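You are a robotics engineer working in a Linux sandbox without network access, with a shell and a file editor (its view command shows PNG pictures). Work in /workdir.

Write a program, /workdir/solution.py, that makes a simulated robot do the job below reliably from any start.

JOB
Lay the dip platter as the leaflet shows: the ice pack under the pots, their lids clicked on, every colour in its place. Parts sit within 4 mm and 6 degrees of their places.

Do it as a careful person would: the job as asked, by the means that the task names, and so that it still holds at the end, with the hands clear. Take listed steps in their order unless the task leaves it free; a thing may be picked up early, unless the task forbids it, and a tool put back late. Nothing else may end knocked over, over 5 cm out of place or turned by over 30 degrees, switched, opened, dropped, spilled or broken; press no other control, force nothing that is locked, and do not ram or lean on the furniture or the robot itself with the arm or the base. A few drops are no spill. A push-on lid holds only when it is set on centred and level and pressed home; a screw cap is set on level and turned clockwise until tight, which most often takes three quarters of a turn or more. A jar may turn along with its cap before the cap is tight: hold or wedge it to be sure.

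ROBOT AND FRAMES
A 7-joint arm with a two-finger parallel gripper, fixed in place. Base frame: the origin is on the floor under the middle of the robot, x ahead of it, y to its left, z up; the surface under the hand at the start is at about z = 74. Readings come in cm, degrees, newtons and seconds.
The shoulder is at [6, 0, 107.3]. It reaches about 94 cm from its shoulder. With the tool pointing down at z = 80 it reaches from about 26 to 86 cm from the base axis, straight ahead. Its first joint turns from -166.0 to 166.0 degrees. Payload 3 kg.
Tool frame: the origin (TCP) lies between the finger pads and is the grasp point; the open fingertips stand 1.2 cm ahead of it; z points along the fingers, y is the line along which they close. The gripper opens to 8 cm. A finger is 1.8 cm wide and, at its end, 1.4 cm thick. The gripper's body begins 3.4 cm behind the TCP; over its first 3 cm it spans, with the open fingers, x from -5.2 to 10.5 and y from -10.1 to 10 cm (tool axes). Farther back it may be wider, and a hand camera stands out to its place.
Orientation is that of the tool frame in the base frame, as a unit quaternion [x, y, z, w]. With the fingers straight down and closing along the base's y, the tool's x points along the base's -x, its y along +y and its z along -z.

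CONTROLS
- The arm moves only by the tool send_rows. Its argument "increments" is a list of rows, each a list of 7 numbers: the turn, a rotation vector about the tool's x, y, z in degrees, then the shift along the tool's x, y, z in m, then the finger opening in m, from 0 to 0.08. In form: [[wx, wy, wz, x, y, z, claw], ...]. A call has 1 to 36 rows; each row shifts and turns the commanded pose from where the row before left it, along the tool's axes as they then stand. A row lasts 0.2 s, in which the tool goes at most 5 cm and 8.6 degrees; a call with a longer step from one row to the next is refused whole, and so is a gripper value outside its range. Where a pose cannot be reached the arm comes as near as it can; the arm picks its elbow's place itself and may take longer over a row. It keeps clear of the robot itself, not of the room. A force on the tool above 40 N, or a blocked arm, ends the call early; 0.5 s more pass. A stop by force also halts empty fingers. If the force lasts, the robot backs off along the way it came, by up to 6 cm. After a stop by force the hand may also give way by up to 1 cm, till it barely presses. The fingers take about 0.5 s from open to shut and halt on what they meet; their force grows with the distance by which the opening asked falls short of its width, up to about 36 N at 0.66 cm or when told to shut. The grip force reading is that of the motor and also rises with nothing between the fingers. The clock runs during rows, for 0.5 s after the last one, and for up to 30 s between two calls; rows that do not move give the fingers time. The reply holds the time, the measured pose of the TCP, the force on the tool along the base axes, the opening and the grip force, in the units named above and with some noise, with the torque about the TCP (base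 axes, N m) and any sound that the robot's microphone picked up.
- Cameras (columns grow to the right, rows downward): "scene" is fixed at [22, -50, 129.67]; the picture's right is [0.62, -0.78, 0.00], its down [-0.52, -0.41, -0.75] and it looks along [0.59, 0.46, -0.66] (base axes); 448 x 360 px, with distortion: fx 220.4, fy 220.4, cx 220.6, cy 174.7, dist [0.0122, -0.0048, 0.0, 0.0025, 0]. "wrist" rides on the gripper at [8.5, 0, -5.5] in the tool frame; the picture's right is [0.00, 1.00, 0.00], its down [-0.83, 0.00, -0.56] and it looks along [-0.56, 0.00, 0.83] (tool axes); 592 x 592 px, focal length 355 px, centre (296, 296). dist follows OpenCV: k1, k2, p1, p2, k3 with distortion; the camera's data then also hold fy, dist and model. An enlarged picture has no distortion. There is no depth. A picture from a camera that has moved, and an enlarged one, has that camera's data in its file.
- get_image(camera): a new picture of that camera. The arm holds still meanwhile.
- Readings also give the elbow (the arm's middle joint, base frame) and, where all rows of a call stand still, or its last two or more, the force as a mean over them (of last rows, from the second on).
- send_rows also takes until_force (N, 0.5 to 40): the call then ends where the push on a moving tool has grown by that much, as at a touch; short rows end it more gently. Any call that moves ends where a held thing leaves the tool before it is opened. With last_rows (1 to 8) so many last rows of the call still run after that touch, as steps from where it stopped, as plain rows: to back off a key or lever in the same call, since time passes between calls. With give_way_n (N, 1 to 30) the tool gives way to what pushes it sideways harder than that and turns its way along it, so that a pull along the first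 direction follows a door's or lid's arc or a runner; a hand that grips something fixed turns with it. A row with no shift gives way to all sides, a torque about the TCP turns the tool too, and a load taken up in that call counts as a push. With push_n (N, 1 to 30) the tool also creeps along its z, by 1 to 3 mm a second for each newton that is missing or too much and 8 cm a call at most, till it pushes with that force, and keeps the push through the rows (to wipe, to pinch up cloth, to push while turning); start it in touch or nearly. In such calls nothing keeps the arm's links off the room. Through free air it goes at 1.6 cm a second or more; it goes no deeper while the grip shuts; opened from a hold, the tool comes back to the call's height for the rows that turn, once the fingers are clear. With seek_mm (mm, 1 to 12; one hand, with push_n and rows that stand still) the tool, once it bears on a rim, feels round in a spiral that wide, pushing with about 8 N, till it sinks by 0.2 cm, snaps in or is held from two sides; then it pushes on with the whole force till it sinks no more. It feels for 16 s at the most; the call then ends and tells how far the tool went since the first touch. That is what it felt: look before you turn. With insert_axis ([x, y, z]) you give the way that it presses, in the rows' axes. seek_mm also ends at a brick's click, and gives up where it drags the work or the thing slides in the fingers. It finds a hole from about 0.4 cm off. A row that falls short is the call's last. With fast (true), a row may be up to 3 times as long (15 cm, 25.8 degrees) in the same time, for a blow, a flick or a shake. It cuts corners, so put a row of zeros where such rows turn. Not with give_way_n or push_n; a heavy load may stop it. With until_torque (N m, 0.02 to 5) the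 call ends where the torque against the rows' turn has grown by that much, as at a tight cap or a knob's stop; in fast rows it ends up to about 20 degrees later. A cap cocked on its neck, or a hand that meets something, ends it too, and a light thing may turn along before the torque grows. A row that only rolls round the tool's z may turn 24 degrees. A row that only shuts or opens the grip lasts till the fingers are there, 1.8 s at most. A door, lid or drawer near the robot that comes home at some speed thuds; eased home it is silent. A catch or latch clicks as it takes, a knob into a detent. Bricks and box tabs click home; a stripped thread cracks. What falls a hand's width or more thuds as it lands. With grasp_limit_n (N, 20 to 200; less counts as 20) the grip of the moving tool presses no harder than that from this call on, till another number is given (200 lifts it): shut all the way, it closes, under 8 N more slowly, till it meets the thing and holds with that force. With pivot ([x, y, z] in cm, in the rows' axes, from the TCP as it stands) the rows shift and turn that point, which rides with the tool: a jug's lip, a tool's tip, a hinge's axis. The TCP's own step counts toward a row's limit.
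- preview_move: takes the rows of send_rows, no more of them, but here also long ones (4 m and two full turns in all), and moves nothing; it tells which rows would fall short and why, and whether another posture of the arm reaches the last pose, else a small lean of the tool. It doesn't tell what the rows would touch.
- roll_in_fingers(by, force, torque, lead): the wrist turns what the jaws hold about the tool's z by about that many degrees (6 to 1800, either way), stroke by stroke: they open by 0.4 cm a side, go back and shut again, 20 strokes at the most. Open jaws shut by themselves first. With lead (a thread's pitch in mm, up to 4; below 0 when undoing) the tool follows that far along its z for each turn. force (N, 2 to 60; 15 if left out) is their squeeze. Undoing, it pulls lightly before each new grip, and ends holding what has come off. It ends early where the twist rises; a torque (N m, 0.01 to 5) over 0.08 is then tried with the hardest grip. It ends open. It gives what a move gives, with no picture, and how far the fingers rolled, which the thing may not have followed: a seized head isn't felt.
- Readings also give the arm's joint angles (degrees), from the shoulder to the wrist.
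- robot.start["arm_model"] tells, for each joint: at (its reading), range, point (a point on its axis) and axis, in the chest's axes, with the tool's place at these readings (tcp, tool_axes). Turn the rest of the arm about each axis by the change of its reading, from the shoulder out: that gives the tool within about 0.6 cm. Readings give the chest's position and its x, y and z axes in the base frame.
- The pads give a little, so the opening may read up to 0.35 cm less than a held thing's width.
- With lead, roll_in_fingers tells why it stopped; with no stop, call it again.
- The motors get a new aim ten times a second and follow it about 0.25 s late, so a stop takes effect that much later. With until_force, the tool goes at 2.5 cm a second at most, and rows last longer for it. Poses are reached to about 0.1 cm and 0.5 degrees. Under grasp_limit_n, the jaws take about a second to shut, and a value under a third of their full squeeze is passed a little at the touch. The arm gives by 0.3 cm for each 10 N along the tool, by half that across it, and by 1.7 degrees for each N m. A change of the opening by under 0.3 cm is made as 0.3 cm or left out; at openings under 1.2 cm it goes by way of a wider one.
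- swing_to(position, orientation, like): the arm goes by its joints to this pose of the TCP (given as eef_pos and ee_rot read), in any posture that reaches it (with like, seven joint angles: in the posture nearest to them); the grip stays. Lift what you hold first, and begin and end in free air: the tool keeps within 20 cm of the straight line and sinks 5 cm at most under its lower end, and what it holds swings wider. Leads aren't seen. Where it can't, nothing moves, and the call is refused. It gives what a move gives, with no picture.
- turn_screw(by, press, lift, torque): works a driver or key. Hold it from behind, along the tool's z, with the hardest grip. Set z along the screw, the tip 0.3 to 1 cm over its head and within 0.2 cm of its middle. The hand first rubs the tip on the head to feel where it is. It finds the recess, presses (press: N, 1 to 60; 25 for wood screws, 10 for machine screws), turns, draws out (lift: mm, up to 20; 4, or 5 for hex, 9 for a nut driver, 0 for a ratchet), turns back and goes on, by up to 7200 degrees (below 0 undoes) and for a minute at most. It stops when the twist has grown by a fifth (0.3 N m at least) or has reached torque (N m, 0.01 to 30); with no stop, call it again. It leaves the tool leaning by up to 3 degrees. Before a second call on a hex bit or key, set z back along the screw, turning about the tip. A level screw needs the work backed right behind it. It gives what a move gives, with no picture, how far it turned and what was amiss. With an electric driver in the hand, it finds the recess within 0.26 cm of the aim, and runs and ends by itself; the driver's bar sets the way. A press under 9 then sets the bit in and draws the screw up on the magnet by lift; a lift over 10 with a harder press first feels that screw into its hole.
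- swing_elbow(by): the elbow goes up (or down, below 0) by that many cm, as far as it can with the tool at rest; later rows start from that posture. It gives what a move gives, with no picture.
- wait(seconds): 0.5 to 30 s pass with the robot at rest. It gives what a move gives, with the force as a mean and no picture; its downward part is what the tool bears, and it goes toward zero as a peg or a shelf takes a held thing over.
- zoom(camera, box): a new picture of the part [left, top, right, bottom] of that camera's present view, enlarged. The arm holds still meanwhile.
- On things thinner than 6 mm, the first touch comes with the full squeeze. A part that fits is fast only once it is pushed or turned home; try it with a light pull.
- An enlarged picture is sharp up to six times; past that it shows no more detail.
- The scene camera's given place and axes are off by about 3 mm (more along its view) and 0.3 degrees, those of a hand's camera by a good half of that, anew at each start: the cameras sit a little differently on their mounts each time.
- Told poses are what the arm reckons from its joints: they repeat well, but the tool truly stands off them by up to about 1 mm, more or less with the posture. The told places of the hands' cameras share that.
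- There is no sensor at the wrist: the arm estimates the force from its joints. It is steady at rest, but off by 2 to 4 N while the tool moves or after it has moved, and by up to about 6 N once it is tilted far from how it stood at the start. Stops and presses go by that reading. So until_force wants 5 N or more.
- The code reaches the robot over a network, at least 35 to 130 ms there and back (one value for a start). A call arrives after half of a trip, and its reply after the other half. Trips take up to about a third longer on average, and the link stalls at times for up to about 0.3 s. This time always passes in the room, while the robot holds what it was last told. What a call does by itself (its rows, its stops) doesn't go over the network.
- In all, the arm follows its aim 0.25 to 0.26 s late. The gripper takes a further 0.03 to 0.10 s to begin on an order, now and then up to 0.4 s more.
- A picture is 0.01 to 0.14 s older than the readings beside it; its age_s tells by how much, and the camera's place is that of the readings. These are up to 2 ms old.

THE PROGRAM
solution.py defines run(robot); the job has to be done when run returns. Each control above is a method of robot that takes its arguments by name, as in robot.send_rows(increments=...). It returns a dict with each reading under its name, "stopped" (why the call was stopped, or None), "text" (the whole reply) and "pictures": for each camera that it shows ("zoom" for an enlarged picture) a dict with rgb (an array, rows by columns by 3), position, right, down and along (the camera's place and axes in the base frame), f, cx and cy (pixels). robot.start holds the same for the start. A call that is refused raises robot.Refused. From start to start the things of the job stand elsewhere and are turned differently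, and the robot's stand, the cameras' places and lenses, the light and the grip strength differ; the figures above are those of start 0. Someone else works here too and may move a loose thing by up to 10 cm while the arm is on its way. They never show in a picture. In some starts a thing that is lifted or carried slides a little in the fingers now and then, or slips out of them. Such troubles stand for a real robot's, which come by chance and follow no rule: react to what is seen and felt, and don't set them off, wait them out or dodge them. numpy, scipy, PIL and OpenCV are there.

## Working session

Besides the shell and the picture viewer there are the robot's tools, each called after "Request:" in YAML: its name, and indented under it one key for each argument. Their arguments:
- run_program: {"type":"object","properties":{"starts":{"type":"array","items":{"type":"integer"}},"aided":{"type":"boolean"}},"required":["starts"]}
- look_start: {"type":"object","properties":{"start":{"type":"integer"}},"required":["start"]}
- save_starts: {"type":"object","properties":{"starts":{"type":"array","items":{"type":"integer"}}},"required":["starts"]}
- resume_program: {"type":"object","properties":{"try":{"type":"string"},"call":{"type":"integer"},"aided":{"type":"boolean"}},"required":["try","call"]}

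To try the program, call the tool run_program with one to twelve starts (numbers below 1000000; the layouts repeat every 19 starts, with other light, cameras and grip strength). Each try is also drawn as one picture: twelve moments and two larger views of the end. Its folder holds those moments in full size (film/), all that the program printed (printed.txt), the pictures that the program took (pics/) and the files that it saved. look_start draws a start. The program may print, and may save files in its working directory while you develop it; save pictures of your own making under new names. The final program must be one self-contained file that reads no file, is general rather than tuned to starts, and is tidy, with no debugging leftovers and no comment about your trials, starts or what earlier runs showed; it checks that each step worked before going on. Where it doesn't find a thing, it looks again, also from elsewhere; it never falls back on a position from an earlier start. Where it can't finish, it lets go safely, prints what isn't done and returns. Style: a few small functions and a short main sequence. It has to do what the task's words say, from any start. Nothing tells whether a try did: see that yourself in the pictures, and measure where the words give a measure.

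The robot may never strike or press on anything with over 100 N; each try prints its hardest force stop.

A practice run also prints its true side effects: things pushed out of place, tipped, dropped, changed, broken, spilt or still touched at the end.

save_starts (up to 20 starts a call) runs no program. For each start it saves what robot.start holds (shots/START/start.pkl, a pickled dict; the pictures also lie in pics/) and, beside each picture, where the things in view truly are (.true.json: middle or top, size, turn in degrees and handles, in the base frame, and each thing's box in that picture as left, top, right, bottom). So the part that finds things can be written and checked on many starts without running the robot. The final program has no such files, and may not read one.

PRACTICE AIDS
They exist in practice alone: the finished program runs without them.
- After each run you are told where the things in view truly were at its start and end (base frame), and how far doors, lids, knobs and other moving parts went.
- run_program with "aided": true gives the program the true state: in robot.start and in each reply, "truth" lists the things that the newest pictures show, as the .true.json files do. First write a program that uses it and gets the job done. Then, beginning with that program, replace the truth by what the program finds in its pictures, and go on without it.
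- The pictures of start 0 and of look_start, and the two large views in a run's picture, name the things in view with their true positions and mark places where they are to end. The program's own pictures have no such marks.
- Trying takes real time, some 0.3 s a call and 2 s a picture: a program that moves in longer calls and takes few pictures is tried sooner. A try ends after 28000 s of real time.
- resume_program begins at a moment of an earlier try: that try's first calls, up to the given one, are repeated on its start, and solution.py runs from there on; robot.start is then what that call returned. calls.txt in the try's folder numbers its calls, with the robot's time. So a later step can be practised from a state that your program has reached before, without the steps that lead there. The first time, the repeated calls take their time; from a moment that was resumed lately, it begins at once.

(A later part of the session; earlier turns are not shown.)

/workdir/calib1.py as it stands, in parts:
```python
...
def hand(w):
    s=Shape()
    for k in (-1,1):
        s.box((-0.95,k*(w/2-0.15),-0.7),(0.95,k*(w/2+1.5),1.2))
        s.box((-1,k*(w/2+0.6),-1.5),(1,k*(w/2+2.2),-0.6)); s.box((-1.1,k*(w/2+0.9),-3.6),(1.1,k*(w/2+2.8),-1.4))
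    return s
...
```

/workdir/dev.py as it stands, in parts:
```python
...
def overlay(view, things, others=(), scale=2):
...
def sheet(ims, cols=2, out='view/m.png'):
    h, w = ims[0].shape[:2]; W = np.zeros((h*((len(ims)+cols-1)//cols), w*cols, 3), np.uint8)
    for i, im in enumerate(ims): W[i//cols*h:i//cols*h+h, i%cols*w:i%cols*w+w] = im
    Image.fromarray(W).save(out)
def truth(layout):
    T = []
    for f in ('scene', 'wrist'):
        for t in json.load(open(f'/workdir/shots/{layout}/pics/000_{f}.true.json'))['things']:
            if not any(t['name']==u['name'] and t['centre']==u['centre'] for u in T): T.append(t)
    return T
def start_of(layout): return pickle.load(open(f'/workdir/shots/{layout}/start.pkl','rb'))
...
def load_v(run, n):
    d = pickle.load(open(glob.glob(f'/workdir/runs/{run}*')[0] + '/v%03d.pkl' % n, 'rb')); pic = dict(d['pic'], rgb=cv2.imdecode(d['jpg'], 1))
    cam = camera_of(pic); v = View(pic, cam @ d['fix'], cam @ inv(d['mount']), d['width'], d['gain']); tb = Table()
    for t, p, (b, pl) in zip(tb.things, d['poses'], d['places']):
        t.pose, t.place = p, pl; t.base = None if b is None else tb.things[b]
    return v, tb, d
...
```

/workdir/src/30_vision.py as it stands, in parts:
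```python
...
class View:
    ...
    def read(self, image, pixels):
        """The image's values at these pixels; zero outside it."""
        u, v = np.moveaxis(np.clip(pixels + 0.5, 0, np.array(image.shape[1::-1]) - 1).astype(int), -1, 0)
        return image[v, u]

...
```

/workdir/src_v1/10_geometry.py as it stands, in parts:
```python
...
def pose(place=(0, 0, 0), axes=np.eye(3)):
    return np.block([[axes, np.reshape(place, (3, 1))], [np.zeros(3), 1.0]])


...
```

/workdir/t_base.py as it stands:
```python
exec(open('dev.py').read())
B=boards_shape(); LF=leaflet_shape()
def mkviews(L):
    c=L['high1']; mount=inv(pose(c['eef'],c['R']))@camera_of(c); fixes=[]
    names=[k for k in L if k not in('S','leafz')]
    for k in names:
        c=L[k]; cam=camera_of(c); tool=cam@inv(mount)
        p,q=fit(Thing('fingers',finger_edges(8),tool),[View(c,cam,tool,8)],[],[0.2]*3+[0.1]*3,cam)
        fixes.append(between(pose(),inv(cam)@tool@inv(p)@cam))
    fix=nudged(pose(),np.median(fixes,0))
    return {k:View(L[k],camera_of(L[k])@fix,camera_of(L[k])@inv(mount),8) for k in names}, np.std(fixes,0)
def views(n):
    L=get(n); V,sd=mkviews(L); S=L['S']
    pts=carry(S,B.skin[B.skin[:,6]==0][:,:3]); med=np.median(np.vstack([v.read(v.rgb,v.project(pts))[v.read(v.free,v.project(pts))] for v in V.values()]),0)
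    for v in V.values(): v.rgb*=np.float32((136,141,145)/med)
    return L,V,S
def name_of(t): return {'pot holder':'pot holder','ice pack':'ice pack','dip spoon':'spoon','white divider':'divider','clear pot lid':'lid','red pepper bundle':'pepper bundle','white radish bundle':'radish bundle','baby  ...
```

```bash
cd /workdir; echo ---46; sed -n '/plan ice/,$p' runs/017_start46/log.txt | head -44 | cut -c1-200; echo ---40; grep -n "pepper" runs/017_start40/log.txt | head -8 | cut -c1-160; grep -h "inhand.*w 3\.\| w 2\.[5-9]" runs/017_start40/log.txt runs/017_start39/log.txt | cut -c1-140 | head; tail -30 runs/017_start40/calls.txt | cut -c1-200 | head -5
```

```text
---46
  8 c31 t76 plan ice pack  pick [135.   5.   5.] put [135.   5.   5.] open 6.0
  9 c35 t84 confirm ice pack True [0.83, 0.85, 0.57, 0.58] [-0.87 30.47  1.1 ] ERR [-0.01  0.04  0.03] yaw 0.3 tilt 0/0 
  9 c35 t84 plan ice pack  pick [135.   5.   5.] put [135.   5.   5.] open 6.0
  9 c38 t88   exact [ 0.04  0.01 -0.04  0.09  0.2   0.23]
  9 c39 t90   lower (3.0, 0.4) left 0.07 F [ 0.4 -1.5  1.3]
 10 c42 t92   inhand q 0.71 [0.04 0.   0.07 0.03 0.02 0.31] w 5.59 nominal ERR [0.04 0.24 0.06] yaw 0.4 tilt 1/0
 11 c47 t99   inhand q 0.74 [ 0.   -0.    0.01  0.   -0.08 -0.01] w 5.59 nominal ERR [-0.    0.24  0.07] yaw 0.7 tilt 0/0
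 11 c47 t99   inhand q 0.79 [-0.07 -0.02  0.02  0.1   0.12 -0.1 ] w 5.59 nominal ERR [-0.    0.24  0.07] yaw 0.7 tilt 0/0
 11 c47 t99   aim ERR [-0.    0.24  0.07] yaw 0.7 tilt 0/0 | base [0.2  0.09 0.03] ERR [-0.15  0.21 -0.14] yaw 0.0 tilt 0/0
 11 c50 t103   exact [ 0.    0.06 -0.04 -0.29 -0.05 -0.3 ]
 11 c51 t105   lower (np.float64(1.6),) left 0.13 F [-1.  -0.9 -0.7]
 12 c55 t110 confirm ice pack True [0.57, 0.53, 0.53, 0.59] [5.49 0.13 0.82] ERR [-0.02  0.21 -0.54] yaw 1.2 tilt 0/8 off 0.30 0.8
 12 c55 t110 CHECK ice pack off 0.12 1.0
 12 c55 t110 plan pot holder  pick [75. 22. -6.] put [75. 22. -6.] open 2.8
 13 c59 t117 confirm pot holder True [0.84, 0.85, 0.34] [ 7.98 30.36  2.05] ERR [-0.01  0.06 -0.01] yaw 0.3 tilt 0/0 
 13 c59 t117 plan pot holder  pick [75. 22. -6.] put [75. 22. -6.] open 2.8
 13 c63 t123   lower (3.0, 0.4) left -0.03 F [ 1.2 -0.5 -0.3]
 14 c66 t125   inhand q 0.70 [ 0.05 -0.   -0.02  0.03 -0.06 -0.12] w 1.74 nominal ERR [0.1  0.11 0.  ] yaw -0.0 tilt 0/0
 15 c71 t132   inhand q 0.64 [ 0.01 -0.    0.    0.01  0.09 -0.02] w 1.74 nominal ERR [0.06 0.16 0.09] yaw -0.5 tilt 0/0
 15 c71 t132   inhand q 0.66 [ 0.03  0.01 -0.01  0.02  0.04 -0.2 ] w 1.74 nominal ERR [0.06 0.16 0.09] yaw -0.5 tilt 0/0
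 15 c71 t132   aim ERR [0.06 0.16 0.09] yaw -0.5 tilt 0/0 | base [0.49 0.04 0.05] ERR [-0.    0.16 -0.12] yaw 0.5 tilt 0/0
 15 c75 t138   lower (1.6,) left 0.23 F [ 1.  -2.7  4.9]
 16 c79 t142 confirm pot holder True [0.8, 0.81, 0.55] [ 5.46 -0.02  4.19] ERR [0.01 0.01 0.03] yaw -0.2 tilt 0/0 off 0.16 0.4
 16 c79 t142 CHECK pot holder off 0.14 0.4
 16 c79 t142 plan red pot NONE
 16 c79 t142 plan blue pot  pick [81.  7. -1.] put [106.   7.   2.] open 5.8
 17 c83 t149 confirm blue pot True [0.64, 0.62, 0.57] [  9.56 -20.98   0.72] ERR [ 0.02  0.14 -0.16] yaw 0.2 tilt 0/0 
 17 c83 t149 plan blue pot  pick [81.  7. -1.] put [106.   7.   2.] open 5.8
 17 c87 t156   lower (3.0, 0.4) left 0.06 F [ 0.7 -3.1  1.2]
 18 c90 t158   inhand q 0.54 [-0.03  0.01 -0.08 -0.05 -0.89  0.  ] w 4.74 nominal ERR [ 0.1   0.17 -0.16] yaw 0.6 tilt 0/0
 19 c95 t164   inhand q 0.58 [-0.    0.   -0.   -0.   -0.03  0.  ] w 4.74 nominal ERR [ 0.07  0.16 -0.15] yaw 0.6 tilt 1/0
 19 c95 t164   inhand q 0.59 [-0.02  0.01  0.    0.02 -0.08 -0.01] w 4.74 nominal ERR [ 0.07  0.16 -0.15] yaw 0.6 tilt 1/0
 19 c95 t164   aim ERR [ 0.07  0.16 -0.15] yaw 0.6 tilt 1/0 | base [5.47 0.01 4.19] ERR [0.02 0.04 0.03] yaw -0.4 tilt 0/0
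 19 c98 t168   exact [ 0.02  0.01 -0.06 -0.46 -0.17  0.  ]
 19 c99 t171     send_rows stopped in row 11: the force on the tool changed b None F [-0.7, -1.0, 0.3] w 4.74 [ 5.52 -0.16  7.64]
 19 c99 t171   lower (2.6,) left 0.57 F [-0.7 -1.   0.3]
 20 c103 t176 confirm blue pot True [0.61, 0.61, 0.51] [5.18 0.26 2.79] ERR [ 0.02  0.42 -0.37] yaw -28.4 tilt 0/8 off 0.38 0.2
 20 c103 t176 CHECK blue pot off 0.36 0.2
 20 c103 t176 plan red pot NONE
 20 c103 t176 plan green pot  pick [63.  7. -3.] put [106.   7.   2.] open 5.8
 21 c107 t182 confirm green pot True [0.65, 0.64, 0.57] [  8.06 -28.11   0.7 ] ERR [ 0.12  0.06 -0.16] yaw 2.7 tilt 0/0 
 21 c107 t182 plan green pot  pick [63.  7. -3.] put [106.   7.   2.] open 5.8
 21 c111 t189   lower (3.0, 0.4) left 0.03 F [-1.  -2.7  1.9]
 22 c114 t191   inhand q 0.47 [ 0.03 -0.   -0.13  0.02 -0.5  -0.  ] w 4.77 nominal ERR [ 0.17  0.09 -0.17] yaw 2.4 tilt 1/0
---40
20:  7 c27 t42 search pepper bundle True [0.67, 0.67, 0.67, 0.68] [ -9.42 -25.02   0.79] ERR [-0.14  0.03 -0.04] yaw 0.2 tilt 0/0
67: 19 c94 t169 confirm pepper bundle True [0.59, 0.6, 0.54, 0.54] [ -9.32 -25.02   0.79] ERR [-0.05  0.04 -0.14] yaw 1.8 tilt 0/0 
253: 72 c448 t686 plan pepper bundle PARK pick [-88.  -0.   0.] put [15. -0. -0.] open 8.0
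268: 76 c472 t723 plan pepper bundle PARK pick [-88.  -0.   0.] put [15. -0. -0.] open 8.0
281: 80 c495 t758 plan pepper bundle PARK pick [-88.  -0.   0.] put [-30.  -0.  -0.] open 8.0
282: 81 c499 t766 confirm pepper bundle True [0.56, 0.57, 0.55, 0.57] [ -9.24 -25.18   0.78] ERR [ 0.04 -0.12 -0.14] yaw 0.1 tilt 0/0 
283: 81 c499 t766 plan pepper bundle PARK pick [-90.  -0.   0.] put [-30.  -0.  -0.] open 8.0
287: 83 c515 t789 confirm pepper bundle True [0.55, 0.54, 0.53, 0.53] [ -9.3  -25.04   0.79] ERR [-0.02  0.01 -0.04] yaw 0.2 tilt 0/0 
 70 c435 t670   inhand q 0.40 [-0.01  0.    0.04 -0.01  0.35  0.21] w 3.36 nominal ERR [ 0.09 -0.02 -0.05] yaw -0.8 tilt 0/1
 71 c440 t676   inhand q 0.38 [ 0.    0.    0.   -0.    0.03  0.  ] w 3.34 nominal ERR [-0.01  0.06 -0.13] yaw -0.9 tilt 0/1
 71 c440 t676   inhand q 0.44 [-0.18 -0.01  0.13  0.07  1.99  0.23] w 3.34 nominal ERR [-0.01  0.06 -0.13] yaw -0.9 tilt 0/1
 74 c459 t704   inhand q 0.29 [ 0.09 -0.    0.    0.03  0.58 -0.09] w 3.04 nominal ERR [ 0.15 -0.06 -0.08] yaw -0.1 tilt 0/0
 75 c464 t713   inhand q 0.30 [ 0.   -0.    0.    0.    0.01  0.  ] w 3.04 nominal ERR [ 0.07  0.06 -0.12] yaw -0.1 tilt 0/0
 75 c464 t713   inhand q 0.43 [-0.82 -0.02  0.4   0.2  -1.18  0.57] w 3.04 nominal ERR [ 0.07  0.06 -0.12] yaw -0.1 tilt 0/0
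 78 c483 t740   inhand q 0.43 [ 0.02  0.   -0.05 -0.01 -0.1  -0.13] w 3.32 nominal ERR [ 0.05  0.03 -0.07] yaw 0.4 tilt 0/0
 79 c488 t748   inhand q 0.47 [ 0.   -0.    0.    0.    0.02 -0.  ] w 3.32 nominal ERR [ 0.02  0.03 -0.09] yaw -0.0 tilt 0/1
 79 c488 t748   inhand q 0.52 [-0.21 -0.01 -0.    0.06  1.08 -0.15] w 3.32 nominal ERR [ 0.02  0.03 -0.09] yaw -0.0 tilt 0/1
 19 c95 t168   inhand q 0.64 [ 0.    0.    0.   -0.    0.01 -0.  ] w 4.78 nominal ERR [-0.03  0.03 -0.18] yaw 3.1 tilt 0/1
703 1103.2 s wait
704 1103.3 s get_image
705 1105.8 s send_rows
706 1106.8 s send_rows
707 1107.7 s send_rows
```

```bash
cd /workdir && grep -n "spoon\|red pot\|!!\|FEEL" runs/017_start48/log.txt | cut -c1-190 | head -48
```

```text
8:  7 c27 t43 search red pot True [0.59, 0.58, 0.57, 0.43, 0.55, 0.56] [ 12.14 -36.38   0.71] ERR [-0.06 -0.22 -0.18] yaw 23.2 tilt 23/21
12:  7 c27 t43 search spoon True [0.72, 0.71, 0.72, 0.72, 0.71] [  0.62 -42.04   0.8 ] ERR [-0.21 -0.12 -0.1 ] yaw -0.1 tilt 0/0
13:  7 c27 t43 search spoon True [0.6, 0.5, 0.58, 0.59, 0.59, 0.56, 0.66] [  8.01 -41.99   0.8 ] ERR [-0.32 -0.08 -0.09] yaw -0.1 tilt 0/0
62: 20 c99 t179 plan red pot NONE
75: 24 c123 t216 plan red pot NONE
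88: 28 c148 t254 plan red pot NONE
89: 28 c148 t254 plan red pot NONE
90: 28 c148 t254 plan red pot NONE
91: 28 c148 t254 plan red pot NONE
92: 28 c148 t254 plan red pot PARK pick [207.   9. -39.] put [ 15. -12.  43.] open 5.8
93: 28 c148 t254 plan spoon PARK pick [ 45.  21. -21.] put [ 30. -23.  40.] open 3.4
94: 29 c152 t263 confirm spoon True [0.73, 0.74, 0.7, 0.73] [  8.08 -42.04   0.8 ] ERR [-0.25 -0.13 -0.09] yaw -0.1 tilt 0/0 
95: 29 c152 t263 plan spoon PARK pick [ 45.  21. -21.] put [ 30. -23.  40.] open 3.4
103: 32 c173 t294 confirm spoon True [0.7, 0.68, 0.69] [-28.29  -7.56   0.47] ERR [-0.01 -0.13 -0.26] yaw 0.0 tilt 90/90 
104: 32 c173 t294 CHECK spoon off 29.98 81.0
105: 32 c173 t294 plan red pot PARK pick [207.   9. -39.] put [-0.  0. 45.] open 5.8
106: 33 c178 t306 confirm red pot True [0.77, 0.78] [ 12.27 -36.37   0.84] ERR [ 0.03 -0.2  -0.03] yaw -81.8 tilt 21/21 
107: 33 c178 t306 plan red pot PARK pick [207.  10. -40.] put [-0.  0. 45.] open 5.8
117: 36 c200 t342 confirm red pot False [0.16] [-31.47 -35.53  -0.05] ERR [-1.24  1.14 -0.21] yaw -69.1 tilt 0/0 
118: 36 c200 t342 confirm red pot False [0.33] [-31.47 -35.53  -0.05] ERR [-1.24  1.14 -0.21] yaw -69.1 tilt 0/0 
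119: 36 c200 t342   !! check it is not where it was put
121: 38 c210 t357 confirm red pot True [0.37, 0.72, 0.72] [-30.31 -36.77  -0.06] ERR [-0.08 -0.11 -0.21] yaw -54.1 tilt 0/0 
122: 38 c210 t357 confirm red pot True [0.72, 0.73, 0.73] [-30.31 -36.78  -0.06] ERR [-0.08 -0.11 -0.21] yaw -54.1 tilt 0/0 
125: 38 c210 t357 confirm spoon True [0.7, 0.69, 0.7] [-28.4   -7.57   0.47] ERR [-0.11 -0.07 -0.26] yaw 0.8 tilt 90/90 
137: 39 c214 t365 plan red pot  pick [45. -0. -0.] put [-14.  -0.  -0.] open 5.8
138: 40 c218 t375 confirm red pot True [0.65, 0.65, 0.64] [-30.28 -36.77  -0.05] ERR [-0.05 -0.1  -0.21] yaw -54.1 tilt 0/0 
139: 40 c218 t375 plan red pot  pick [45. -0. -0.] put [-14.  -0.  -0.] open 5.8
146: 43 c238 t405 confirm red pot True [0.72, 0.73, 0.66] [ 5.36 -8.93  2.6 ] ERR [-0.   -0.19 -0.19] yaw 4.5 tilt 0/0 off 0.04 0.0
147: 43 c238 t405 CHECK red pot off 0.05 0.0
159: 46 c260 t454   FEEL sank 0.43 clock: 454.0 eef_pos: [60.9, 49.54, 82.46] ee_rot: [-0.397, 0.915, 0.025, 0.065] wrist_force: [0.6, -10.7, 9.1] mean force: [-1.13, -1.12, 7.15] moment: [-
173: 50 c285 t501   FEEL sank 0.42 clock: 501.2 eef_pos: [60.99, 48.72, 82.46] ee_rot: [-0.004, 0.998, 0.01, -0.07] wrist_force: [-0.6, 11.0, 5.6] mean force: [-0.77, -0.44, 7.08] moment: [0
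190: 55 c313 t552   FEEL sank 0.56 clock: 552.4 eef_pos: [61.36, 49.18, 82.5] ee_rot: [-0.383, 0.924, 0.002, 0.011] wrist_force: [-0.6, -0.7, 2.3] mean force: [-1.49, -0.08, 6.98] moment: [0
209: 59 c351 t622   FEEL sank 0.51 clock: 622.4 eef_pos: [54.9, 55.63, 82.48] ee_rot: [-0.389, 0.921, 0.005, 0.012] wrist_force: [-4.1, -3.2, 8.6] mean force: [-1.6, -0.77, 7.42] moment: [0.
236: 64 c404 t697 plan spoon  pick [-45.  -5.  -5.] put [-45.  -5.  -5.] open 1.7
237: 65 c408 t705 confirm spoon True [0.71, 0.71, 0.7, 0.67] [  0.69 -41.89   0.8 ] ERR [-0.14  0.03 -0.1 ] yaw -0.1 tilt 0/0 
238: 65 c408 t705 plan spoon  pick [-45.  -5.  -5.] put [-45.  -5.  -5.] open 1.7
245: 68 c427 t735 confirm spoon True [0.68, 0.68, 0.68] [5.29 4.28 2.63] ERR [-0.04 -0.27 -0.18] yaw 1.0 tilt 0/0 off 0.08 0.0
246: 68 c427 t735 CHECK spoon off 0.06 0.0
247: 68 c427 t735 plan spoon  pick [ 31. -19.  32.] put [ 45.  37. -37.] open 3.4
248: 69 c432 t744 confirm spoon True [0.83, 0.84, 0.73] [-28.29  -7.58   0.47] ERR [-0.02 -0.14 -0.26] yaw 0.2 tilt 90/90 
249: 69 c432 t744 plan spoon  pick [ 30. -19.  32.] put [ 45.  37. -37.] open 3.4
255: 71 c444 t763   !! aim_again its place has moved
256: 71 c444 t763   !! put_down its place has moved
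265: 72 c454 t795   FEEL sank 0.35 clock: 794.9 eef_pos: [85.93, 26.39, 86.26] ee_rot: [-0.343, 0.827, 0.168, 0.412] wrist_force: [1.6, -0.8, 6.4] mean force: [1.16, -1.5, 7.26] moment: [0.5
272: 73 c464 t826   FEEL sank 2.52 clock: 826.0 eef_pos: [85.8, 26.8, 83.64] ee_rot: [-0.351, 0.837, 0.156, 0.39] wrist_force: [3.4, -2.2, 8.5] mean force: [2.16, -1.06, 7.05] moment: [0.25,
273: 75 c476 t846 confirm spoon False [0.17] [  7.99 -41.99   0.67] (true far [91.4 27.  74.5]) 
274: 75 c476 t846 search spoon True [0.29, 0.66, 0.65, 0.65, 0.51, 0.65, 0.65, 0.66] [  4.85 -46.98   0.31] ERR [-0.55 -0.21 -0.26] yaw 0.6 tilt 90/90
275: 75 c476 t846 confirm spoon True [0.66, 0.67, 0.66] [  4.86 -46.97   0.31] ERR [-0.55 -0.21 -0.26] yaw 0.5 tilt 90/90 
```

```bash
cd /workdir && sed -n '96,102p;250,272p' runs/017_start48/log.txt | cut -c1-170; cat > t_x.py <<'EOF'
exec(open('t_base.py').read())
print({tuple(t['foot_top_z']) for l in range(19) for t in truth(l) if 'platter' in t['name'] and 'bamboo' in t['name']},{tuple(np.round(start_of(l).get('chest position',start_of(l).get('chest_position',[0])),1)) for l in range(19)})
ims=[]
for run,n in (('017_start48',30),('017_start48',70),('017_start48',71),('017_start48',73),('017_start46',12),('017_start39',82)):
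    v,tb,d=load_v(run,n); th=[]
    if d['load']: t=tb.things[d['load'][0]]; t.pose=v.hand.pose@d['load'][1]; th=[t]
    ims.append(cv2.resize(overlay(v,th),(440,440),interpolation=cv2.INTER_AREA))
sheet(ims,3)
EOF
OMP_NUM_THREADS=1 python3 t_x.py; grep "plan pepper" runs/017_start39/log.txt | head -3
```

```text
 29 c155 t267   exact [ 0.08  0.01 -0.01 -0.01  0.06 -0.02]
 29 c156 t269   lower (3.0, 0.4) left 0.04 F [ 0.7 -1.3  0.7]
 30 c159 t271   inhand q 0.02 [ 0.01 -0.    0.    0.01  0.   -0.01] w 2.26 nominal ERR [-0.28 -0.18 -0.13] yaw -0.1 tilt 1/0
 31 c165 t281   inhand q 0.31 [-0.01  0.   -0.   -0.02 -0.01  0.01] w 2.26 nominal ERR [-0.11 -0.16  0.18] yaw 0.6 tilt 76/76
 31 c165 t281   inhand q 0.40 [-1.15  0.16  0.51 -0.93 -7.82  0.46] w 2.26 nominal ERR [-0.11 -0.16  0.18] yaw 0.6 tilt 76/76
 31 c165 t281   aim ERR [ 0.09 -0.15 -0.27] yaw -0.1 tilt 68/76 | base [ 5.26 -0.14  4.09] ERR [-0.01 -0.24 -0.11] yaw 0.4 tilt 0/0
 31 c169 t289   lower (4.999999999999999,) left -0.03 F [-2.7  2.6  1.4]
 69 c436 t751     send_rows stopped in row 8: the force on the tool changed by None F [-1.9, 1.0, 2.5] w 3.4 [-18.92 -10.02   1.69]
 69 c436 t751   lower (3.0, 0.4) left 0.13 F [-1.9  1.   2.5]
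 70 c439 t753   inhand q 0.64 [ 0.06 -0.01 -0.07  0.03 -0.21  0.01] w 2.24 nominal ERR [-0.03 -0.12 -0.15] yaw 0.1 tilt 90/90
 71 c444 t763   inhand q 0.77 [ 0.01  0.    0.   -0.01  0.02  0.01] w 2.24 nominal ERR [ 0.18 -0.14 -0.11] yaw 1.0 tilt 1/1
 71 c444 t763   inhand q 0.83 [ 0.11  0.02 -0.07 -0.04  0.21  0.15] w 2.24 nominal ERR [ 0.18 -0.14 -0.11] yaw 1.0 tilt 1/1
 71 c444 t763   !! aim_again its place has moved
 71 c444 t763   !! put_down its place has moved
 71 c444 t763 recover
 71 c444 t763 put_aside
 72 c449 t770   inhand q 0.76 [ 0.01  0.    0.   -0.01  0.01  0.01] w 2.24 nominal ERR [ 0.14 -0.12 -0.1 ] yaw 0.9 tilt 0/0
 72 c449 t770   inhand q 0.81 [ 0.03  0.02  0.02 -0.01 -0.36  0.13] w 2.24 nominal ERR [ 0.14 -0.12 -0.1 ] yaw 0.9 tilt 0/0
 72 c449 t770   aim ERR [ 0.14 -0.12 -0.1 ] yaw 0.9 tilt 0/0 | base [ 5.29 -0.06  4.03] ERR [-0.05 -0.22 -0.18] yaw -0.1 tilt 0/0
 72 c452 t774   exact [-0.07  0.02  0.   -0.32  0.22  0.19]
 72 c453 t778     send_rows stopped in row 14: the force on the tool changed b None F [0.9, -0.5, 2.1] w 2.24 [  6.7  -42.02  12.7 ]
 72 c453 t778   lower (4.999999999999999,) left 2.32 F [ 0.9 -0.5  2.1]
 72 c454 t795   FEEL sank 0.35 clock: 794.9 eef_pos: [85.93, 26.39, 86.26] ee_rot: [-0.343, 0.827, 0.168, 0.412] wrist_force: [1.6, -0.8, 6.4] mean force: [1.16, -1.5, 7.
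 73 c459 t800   inhand q 0.08 [-0.    0.   -0.   -0.   -0.01 -0.  ] w 2.23 nominal ERR [ 0.04 -0.51 -0.39] yaw 4.9 tilt 0/7
 73 c459 t800   inhand q 0.22 [-0.18 -0.04  0.13  0.33 -3.27  0.49] w 2.23 nominal ERR [ 0.04 -0.51 -0.39] yaw 4.9 tilt 0/7
 73 c459 t800   aim ERR [-0.07 -0.57 -0.32] yaw 4.4 tilt 3/7 | base [ 5.29 -0.06  4.03] ERR [-0.05 -0.22 -0.18] yaw -0.1 tilt 0/0
 73 c462 t804   exact [-0.01 -0.03 -0.07 -0.1   0.06 -0.04]
 73 c463 t808     send_rows stopped in row 15: the force on the tool changed b None F [2.1, -1.1, -0.3] w 2.23 [  7.1  -41.86  12.25]
 73 c463 t808   lower (4.999999999999999,) left 1.95 F [ 2.1 -1.1 -0.3]
 73 c464 t826   FEEL sank 2.52 clock: 826.0 eef_pos: [85.8, 26.8, 83.64] ee_rot: [-0.351, 0.837, 0.156, 0.39] wrist_force: [3.4, -2.2, 8.5] mean force: [2.16, -1.06, 7.05
{(74.0, 78.8)} {(np.float64(-0.0), np.float64(-0.0), np.float64(107.3))}
 74 c458 t716 plan pepper bundle  pick [-88.   0.   0.] put [0. 0. 0.] open 4.3
 75 c462 t724 plan pepper bundle  pick [-88.  -0.  -0.] put [0. 0. 0.] open 4.3
 78 c482 t754 plan pepper bundle  pick [-88.   0.   0.] put [0. 0. 0.] open 4.3
```

View /workdir/view/m.png

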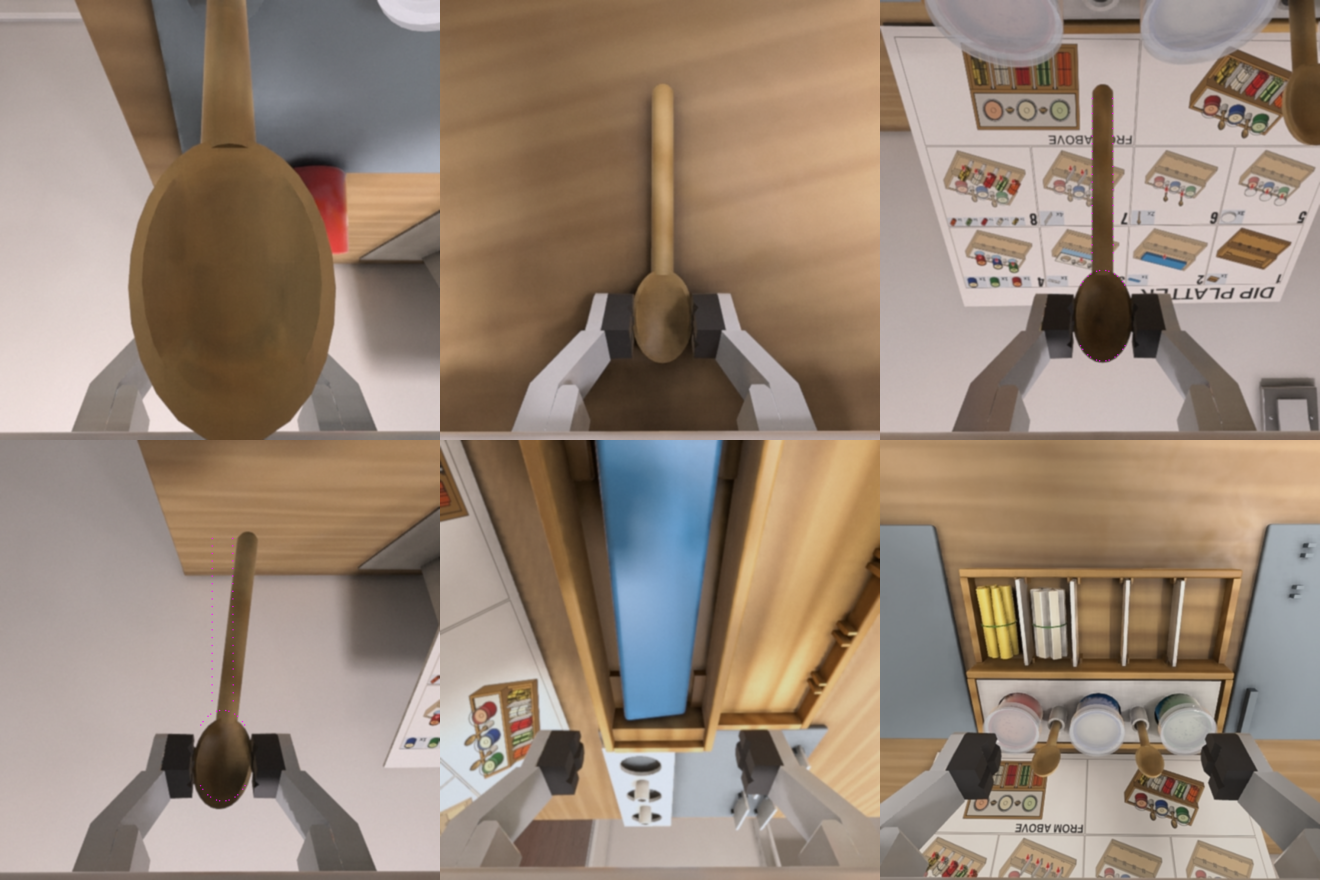

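```bash
cd /workdir && sed -n '150,200p' runs/017_start48/log.txt | grep -v "plan \|exact" | cut -c1-175; for r in 39 40 46; do echo == $r; grep -c FEEL runs/017_start$r/log.txt; grep "FEEL\|!! [a-z_]* [it]" runs/017_start$r/log.txt | grep -v "did not close" | cut -c1-100| head -8; done; grep -B3 -A3 "fingers met" runs/017_start40/log.txt | cut -c1-170 | head -8
```

```text
 44 c247 t421   lower (3.0, 0.4) left -0.07 F [0.5 0.9 1.7]
 45 c250 t424   inhand q 0.76 [ 0.03 -0.    0.06 -0.06  0.1   0.01] w 5.42 nominal 
 46 c255 t431   inhand q 0.70 [ 0.   -0.    0.   -0.    0.03  0.  ] w 5.42 nominal 
 46 c255 t431   inhand q 0.73 [-0.04 -0.01  0.04 -0.12  0.04  0.03] w 5.42 nominal 
 46 c255 t431   aim  | base [ 5.33 -8.92  2.6 ] ERR [-0.03 -0.18 -0.18] yaw 4.5 tilt 0/0
 46 c259 t437     send_rows stopped in row 7: the force on the tool changed by None F [-0.7, -0.5, -0.9] w 5.42 [ 5.36 -8.94  9.07]
 46 c259 t437   lower (1.7000000000000002,) left 0.74 F [-0.7 -0.5 -0.9]
 46 c260 t454   FEEL sank 0.43 clock: 454.0 eef_pos: [60.9, 49.54, 82.46] ee_rot: [-0.397, 0.915, 0.025, 0.065] wrist_force: [0.6, -10.7, 9.1] mean force: [-1.13, -1.12, 7.15]
 47 c264 t459 confirm lid True [0.46, 0.47, 0.44] [ 5.34 -8.21  7.05]  off 0.72 0.0
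 47 c264 t459 CHECK lid off 0.57 0.0
 48 c268 t467 confirm lid True [0.58, 0.59, 0.42] [ 5.17 -8.17  7.56]  off 0.86 3.1
 48 c272 t475   lower (3.0, 0.4) left 0.01 F [-0.4  0.1  1.6]
 49 c275 t478   inhand q 0.34 [ 0.03  0.    0.01 -0.05  0.92  0.  ] w 5.4 nominal 
 50 c280 t483   inhand q 0.29 [ 0.   -0.    0.   -0.   -0.01  0.  ] w 5.4 nominal 
 50 c280 t483   inhand q 0.75 [-0.12 -0.01  0.    0.52 -8.63  0.07] w 5.4 nominal 
 50 c280 t483   aim  | base [ 5.43 -8.63  2.6 ] ERR [-0.07 -0.17 -0.18] yaw -18.5 tilt 0/0
 50 c284 t489     send_rows stopped in row 6: the force on the tool changed by None F [-1.6, -0.1, -0.2] w 5.4 [ 5.51 -8.58  9.06]
 50 c284 t489   lower (1.7000000000000002,) left 0.71 F [-1.6 -0.1 -0.2]
 50 c285 t501   FEEL sank 0.42 clock: 501.2 eef_pos: [60.99, 48.72, 82.46] ee_rot: [-0.004, 0.998, 0.01, -0.07] wrist_force: [-0.6, 11.0, 5.6] mean force: [-0.77, -0.44, 7.08]
 51 c289 t506 confirm lid True [0.37, 0.36, 0.36] [ 4.8  -9.02  7.05]  off 0.75 0.0
 51 c289 t506 CHECK lid off 0.75 0.0
 52 c293 t515 confirm lid True [0.65, 0.66, 0.46] [ 4.5  -9.17  7.35]  off 1.21 8.0
 53 c297 t523 confirm lid True [0.75, 0.75, 0.5] [ 4.51 -9.06  7.56]  off 1.27 11.9
 53 c300 t530   lower (3.0, 0.4) left -0.06 F [ 0.1 -1.   0.3]
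 54 c303 t533   inhand q 0.74 [ 0.03 -0.    0.02  0.04  1.03 -0.  ] w 5.4 nominal 
 55 c308 t539   inhand q 0.74 [-0.   -0.   -0.    0.    0.01 -0.  ] w 5.4 nominal 
 55 c308 t539   inhand q 0.77 [-0.01 -0.02  0.    0.43 -0.11 -0.01] w 5.4 nominal 
 55 c308 t539   aim  | base [ 5.39 -8.84  2.6 ] ERR [ 0.46  0.04 -0.18] yaw -32.5 tilt 0/0
 55 c312 t544     send_rows stopped in row 5: the force on the tool changed by None F [-0.8, 0.6, -0.1] w 5.4 [ 5.45 -8.79  9.24]
 55 c312 t544   lower (1.7000000000000002,) left 0.95 F [-0.8  0.6 -0.1]
 55 c313 t552     send_rows stopped in row 2: it sank and bears again, or is h None F [-0.6, -0.7, 2.3] w 5.4 [ 5.32 -9.03  8.68]
 55 c313 t552   FEEL sank 0.56 clock: 552.4 eef_pos: [61.36, 49.18, 82.5] ee_rot: [-0.383, 0.924, 0.002, 0.011] wrist_force: [-0.6, -0.7, 2.3] mean force: [-1.49, -0.08, 6.98]
 56 c317 t557 confirm lid True [0.77, 0.77, 0.55] [ 5.31 -9.07  7.31]  off 0.35 0.1
 56 c317 t557 CHECK lid off 0.35 0.1
 56 c317 t557 press_on
 56 c323 t567     send_rows stopped in row 8: the force on the tool changed by None F [-1.3, -0.7, 1.2] w 1.03 [ 5.37 -9.04  9.8 ]
 56 c323 t567   lower (1.6, 0.2) left 0.67 F [-1.3 -0.7  1.2]
 56 c328 t570     send_rows None snap F [-5.4, -3.9, 18.2] w 1.03 [ 5.43 -9.05  9.68]
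 57 c334 t582 confirm lid True [0.79, 0.79, 0.57] [ -0.4  -27.96   0.95]  
== 39
1
 35 c206 t349   FEEL sank 0.64 clock: 349.0 eef_pos: [72.95, 5.18, 82.43] ee_rot: [-0.009, 0.997, 0.
== 40
0
 17 c84 t155   !! pick_up the fingers met something
== 46
1
 27 c149 t254   FEEL sank 0.50 clock: 254.3 eef_pos: [44.7, 65.23, 81.6] ee_rot: [0.803, -0.596, 0.0
 17 c83 t154   exact [-0.02 -0.08  0.04  0.23 -0.42  0.01]
 17 c84 t155     send_rows stopped in row 4: the force on the tool changed by None F [0.2, -0.1, 2.2] w 5.82 [  7.93 -35.54   7.39]
 17 c84 t155   lower (3.0, 0.4) left 2.20 F [ 0.2 -0.1  2.2]
 17 c84 t155   !! pick_up the fingers met something
 17 c84 t155 recover
 19 c94 t169 confirm red pot False [0.13] [  7.97 -35.55   0.75] ERR [ 2.26  2.12 -0.06] yaw 5.6 tilt 0/0 
 19 c94 t169 search red pot True [0.83, 0.79, 0.78, 0.59, 0.62, 0.83, 0.82] [  5.68 -37.63   0.75] ERR [-0.04  0.03 -0.07] yaw -0.1 tilt 0/0
```

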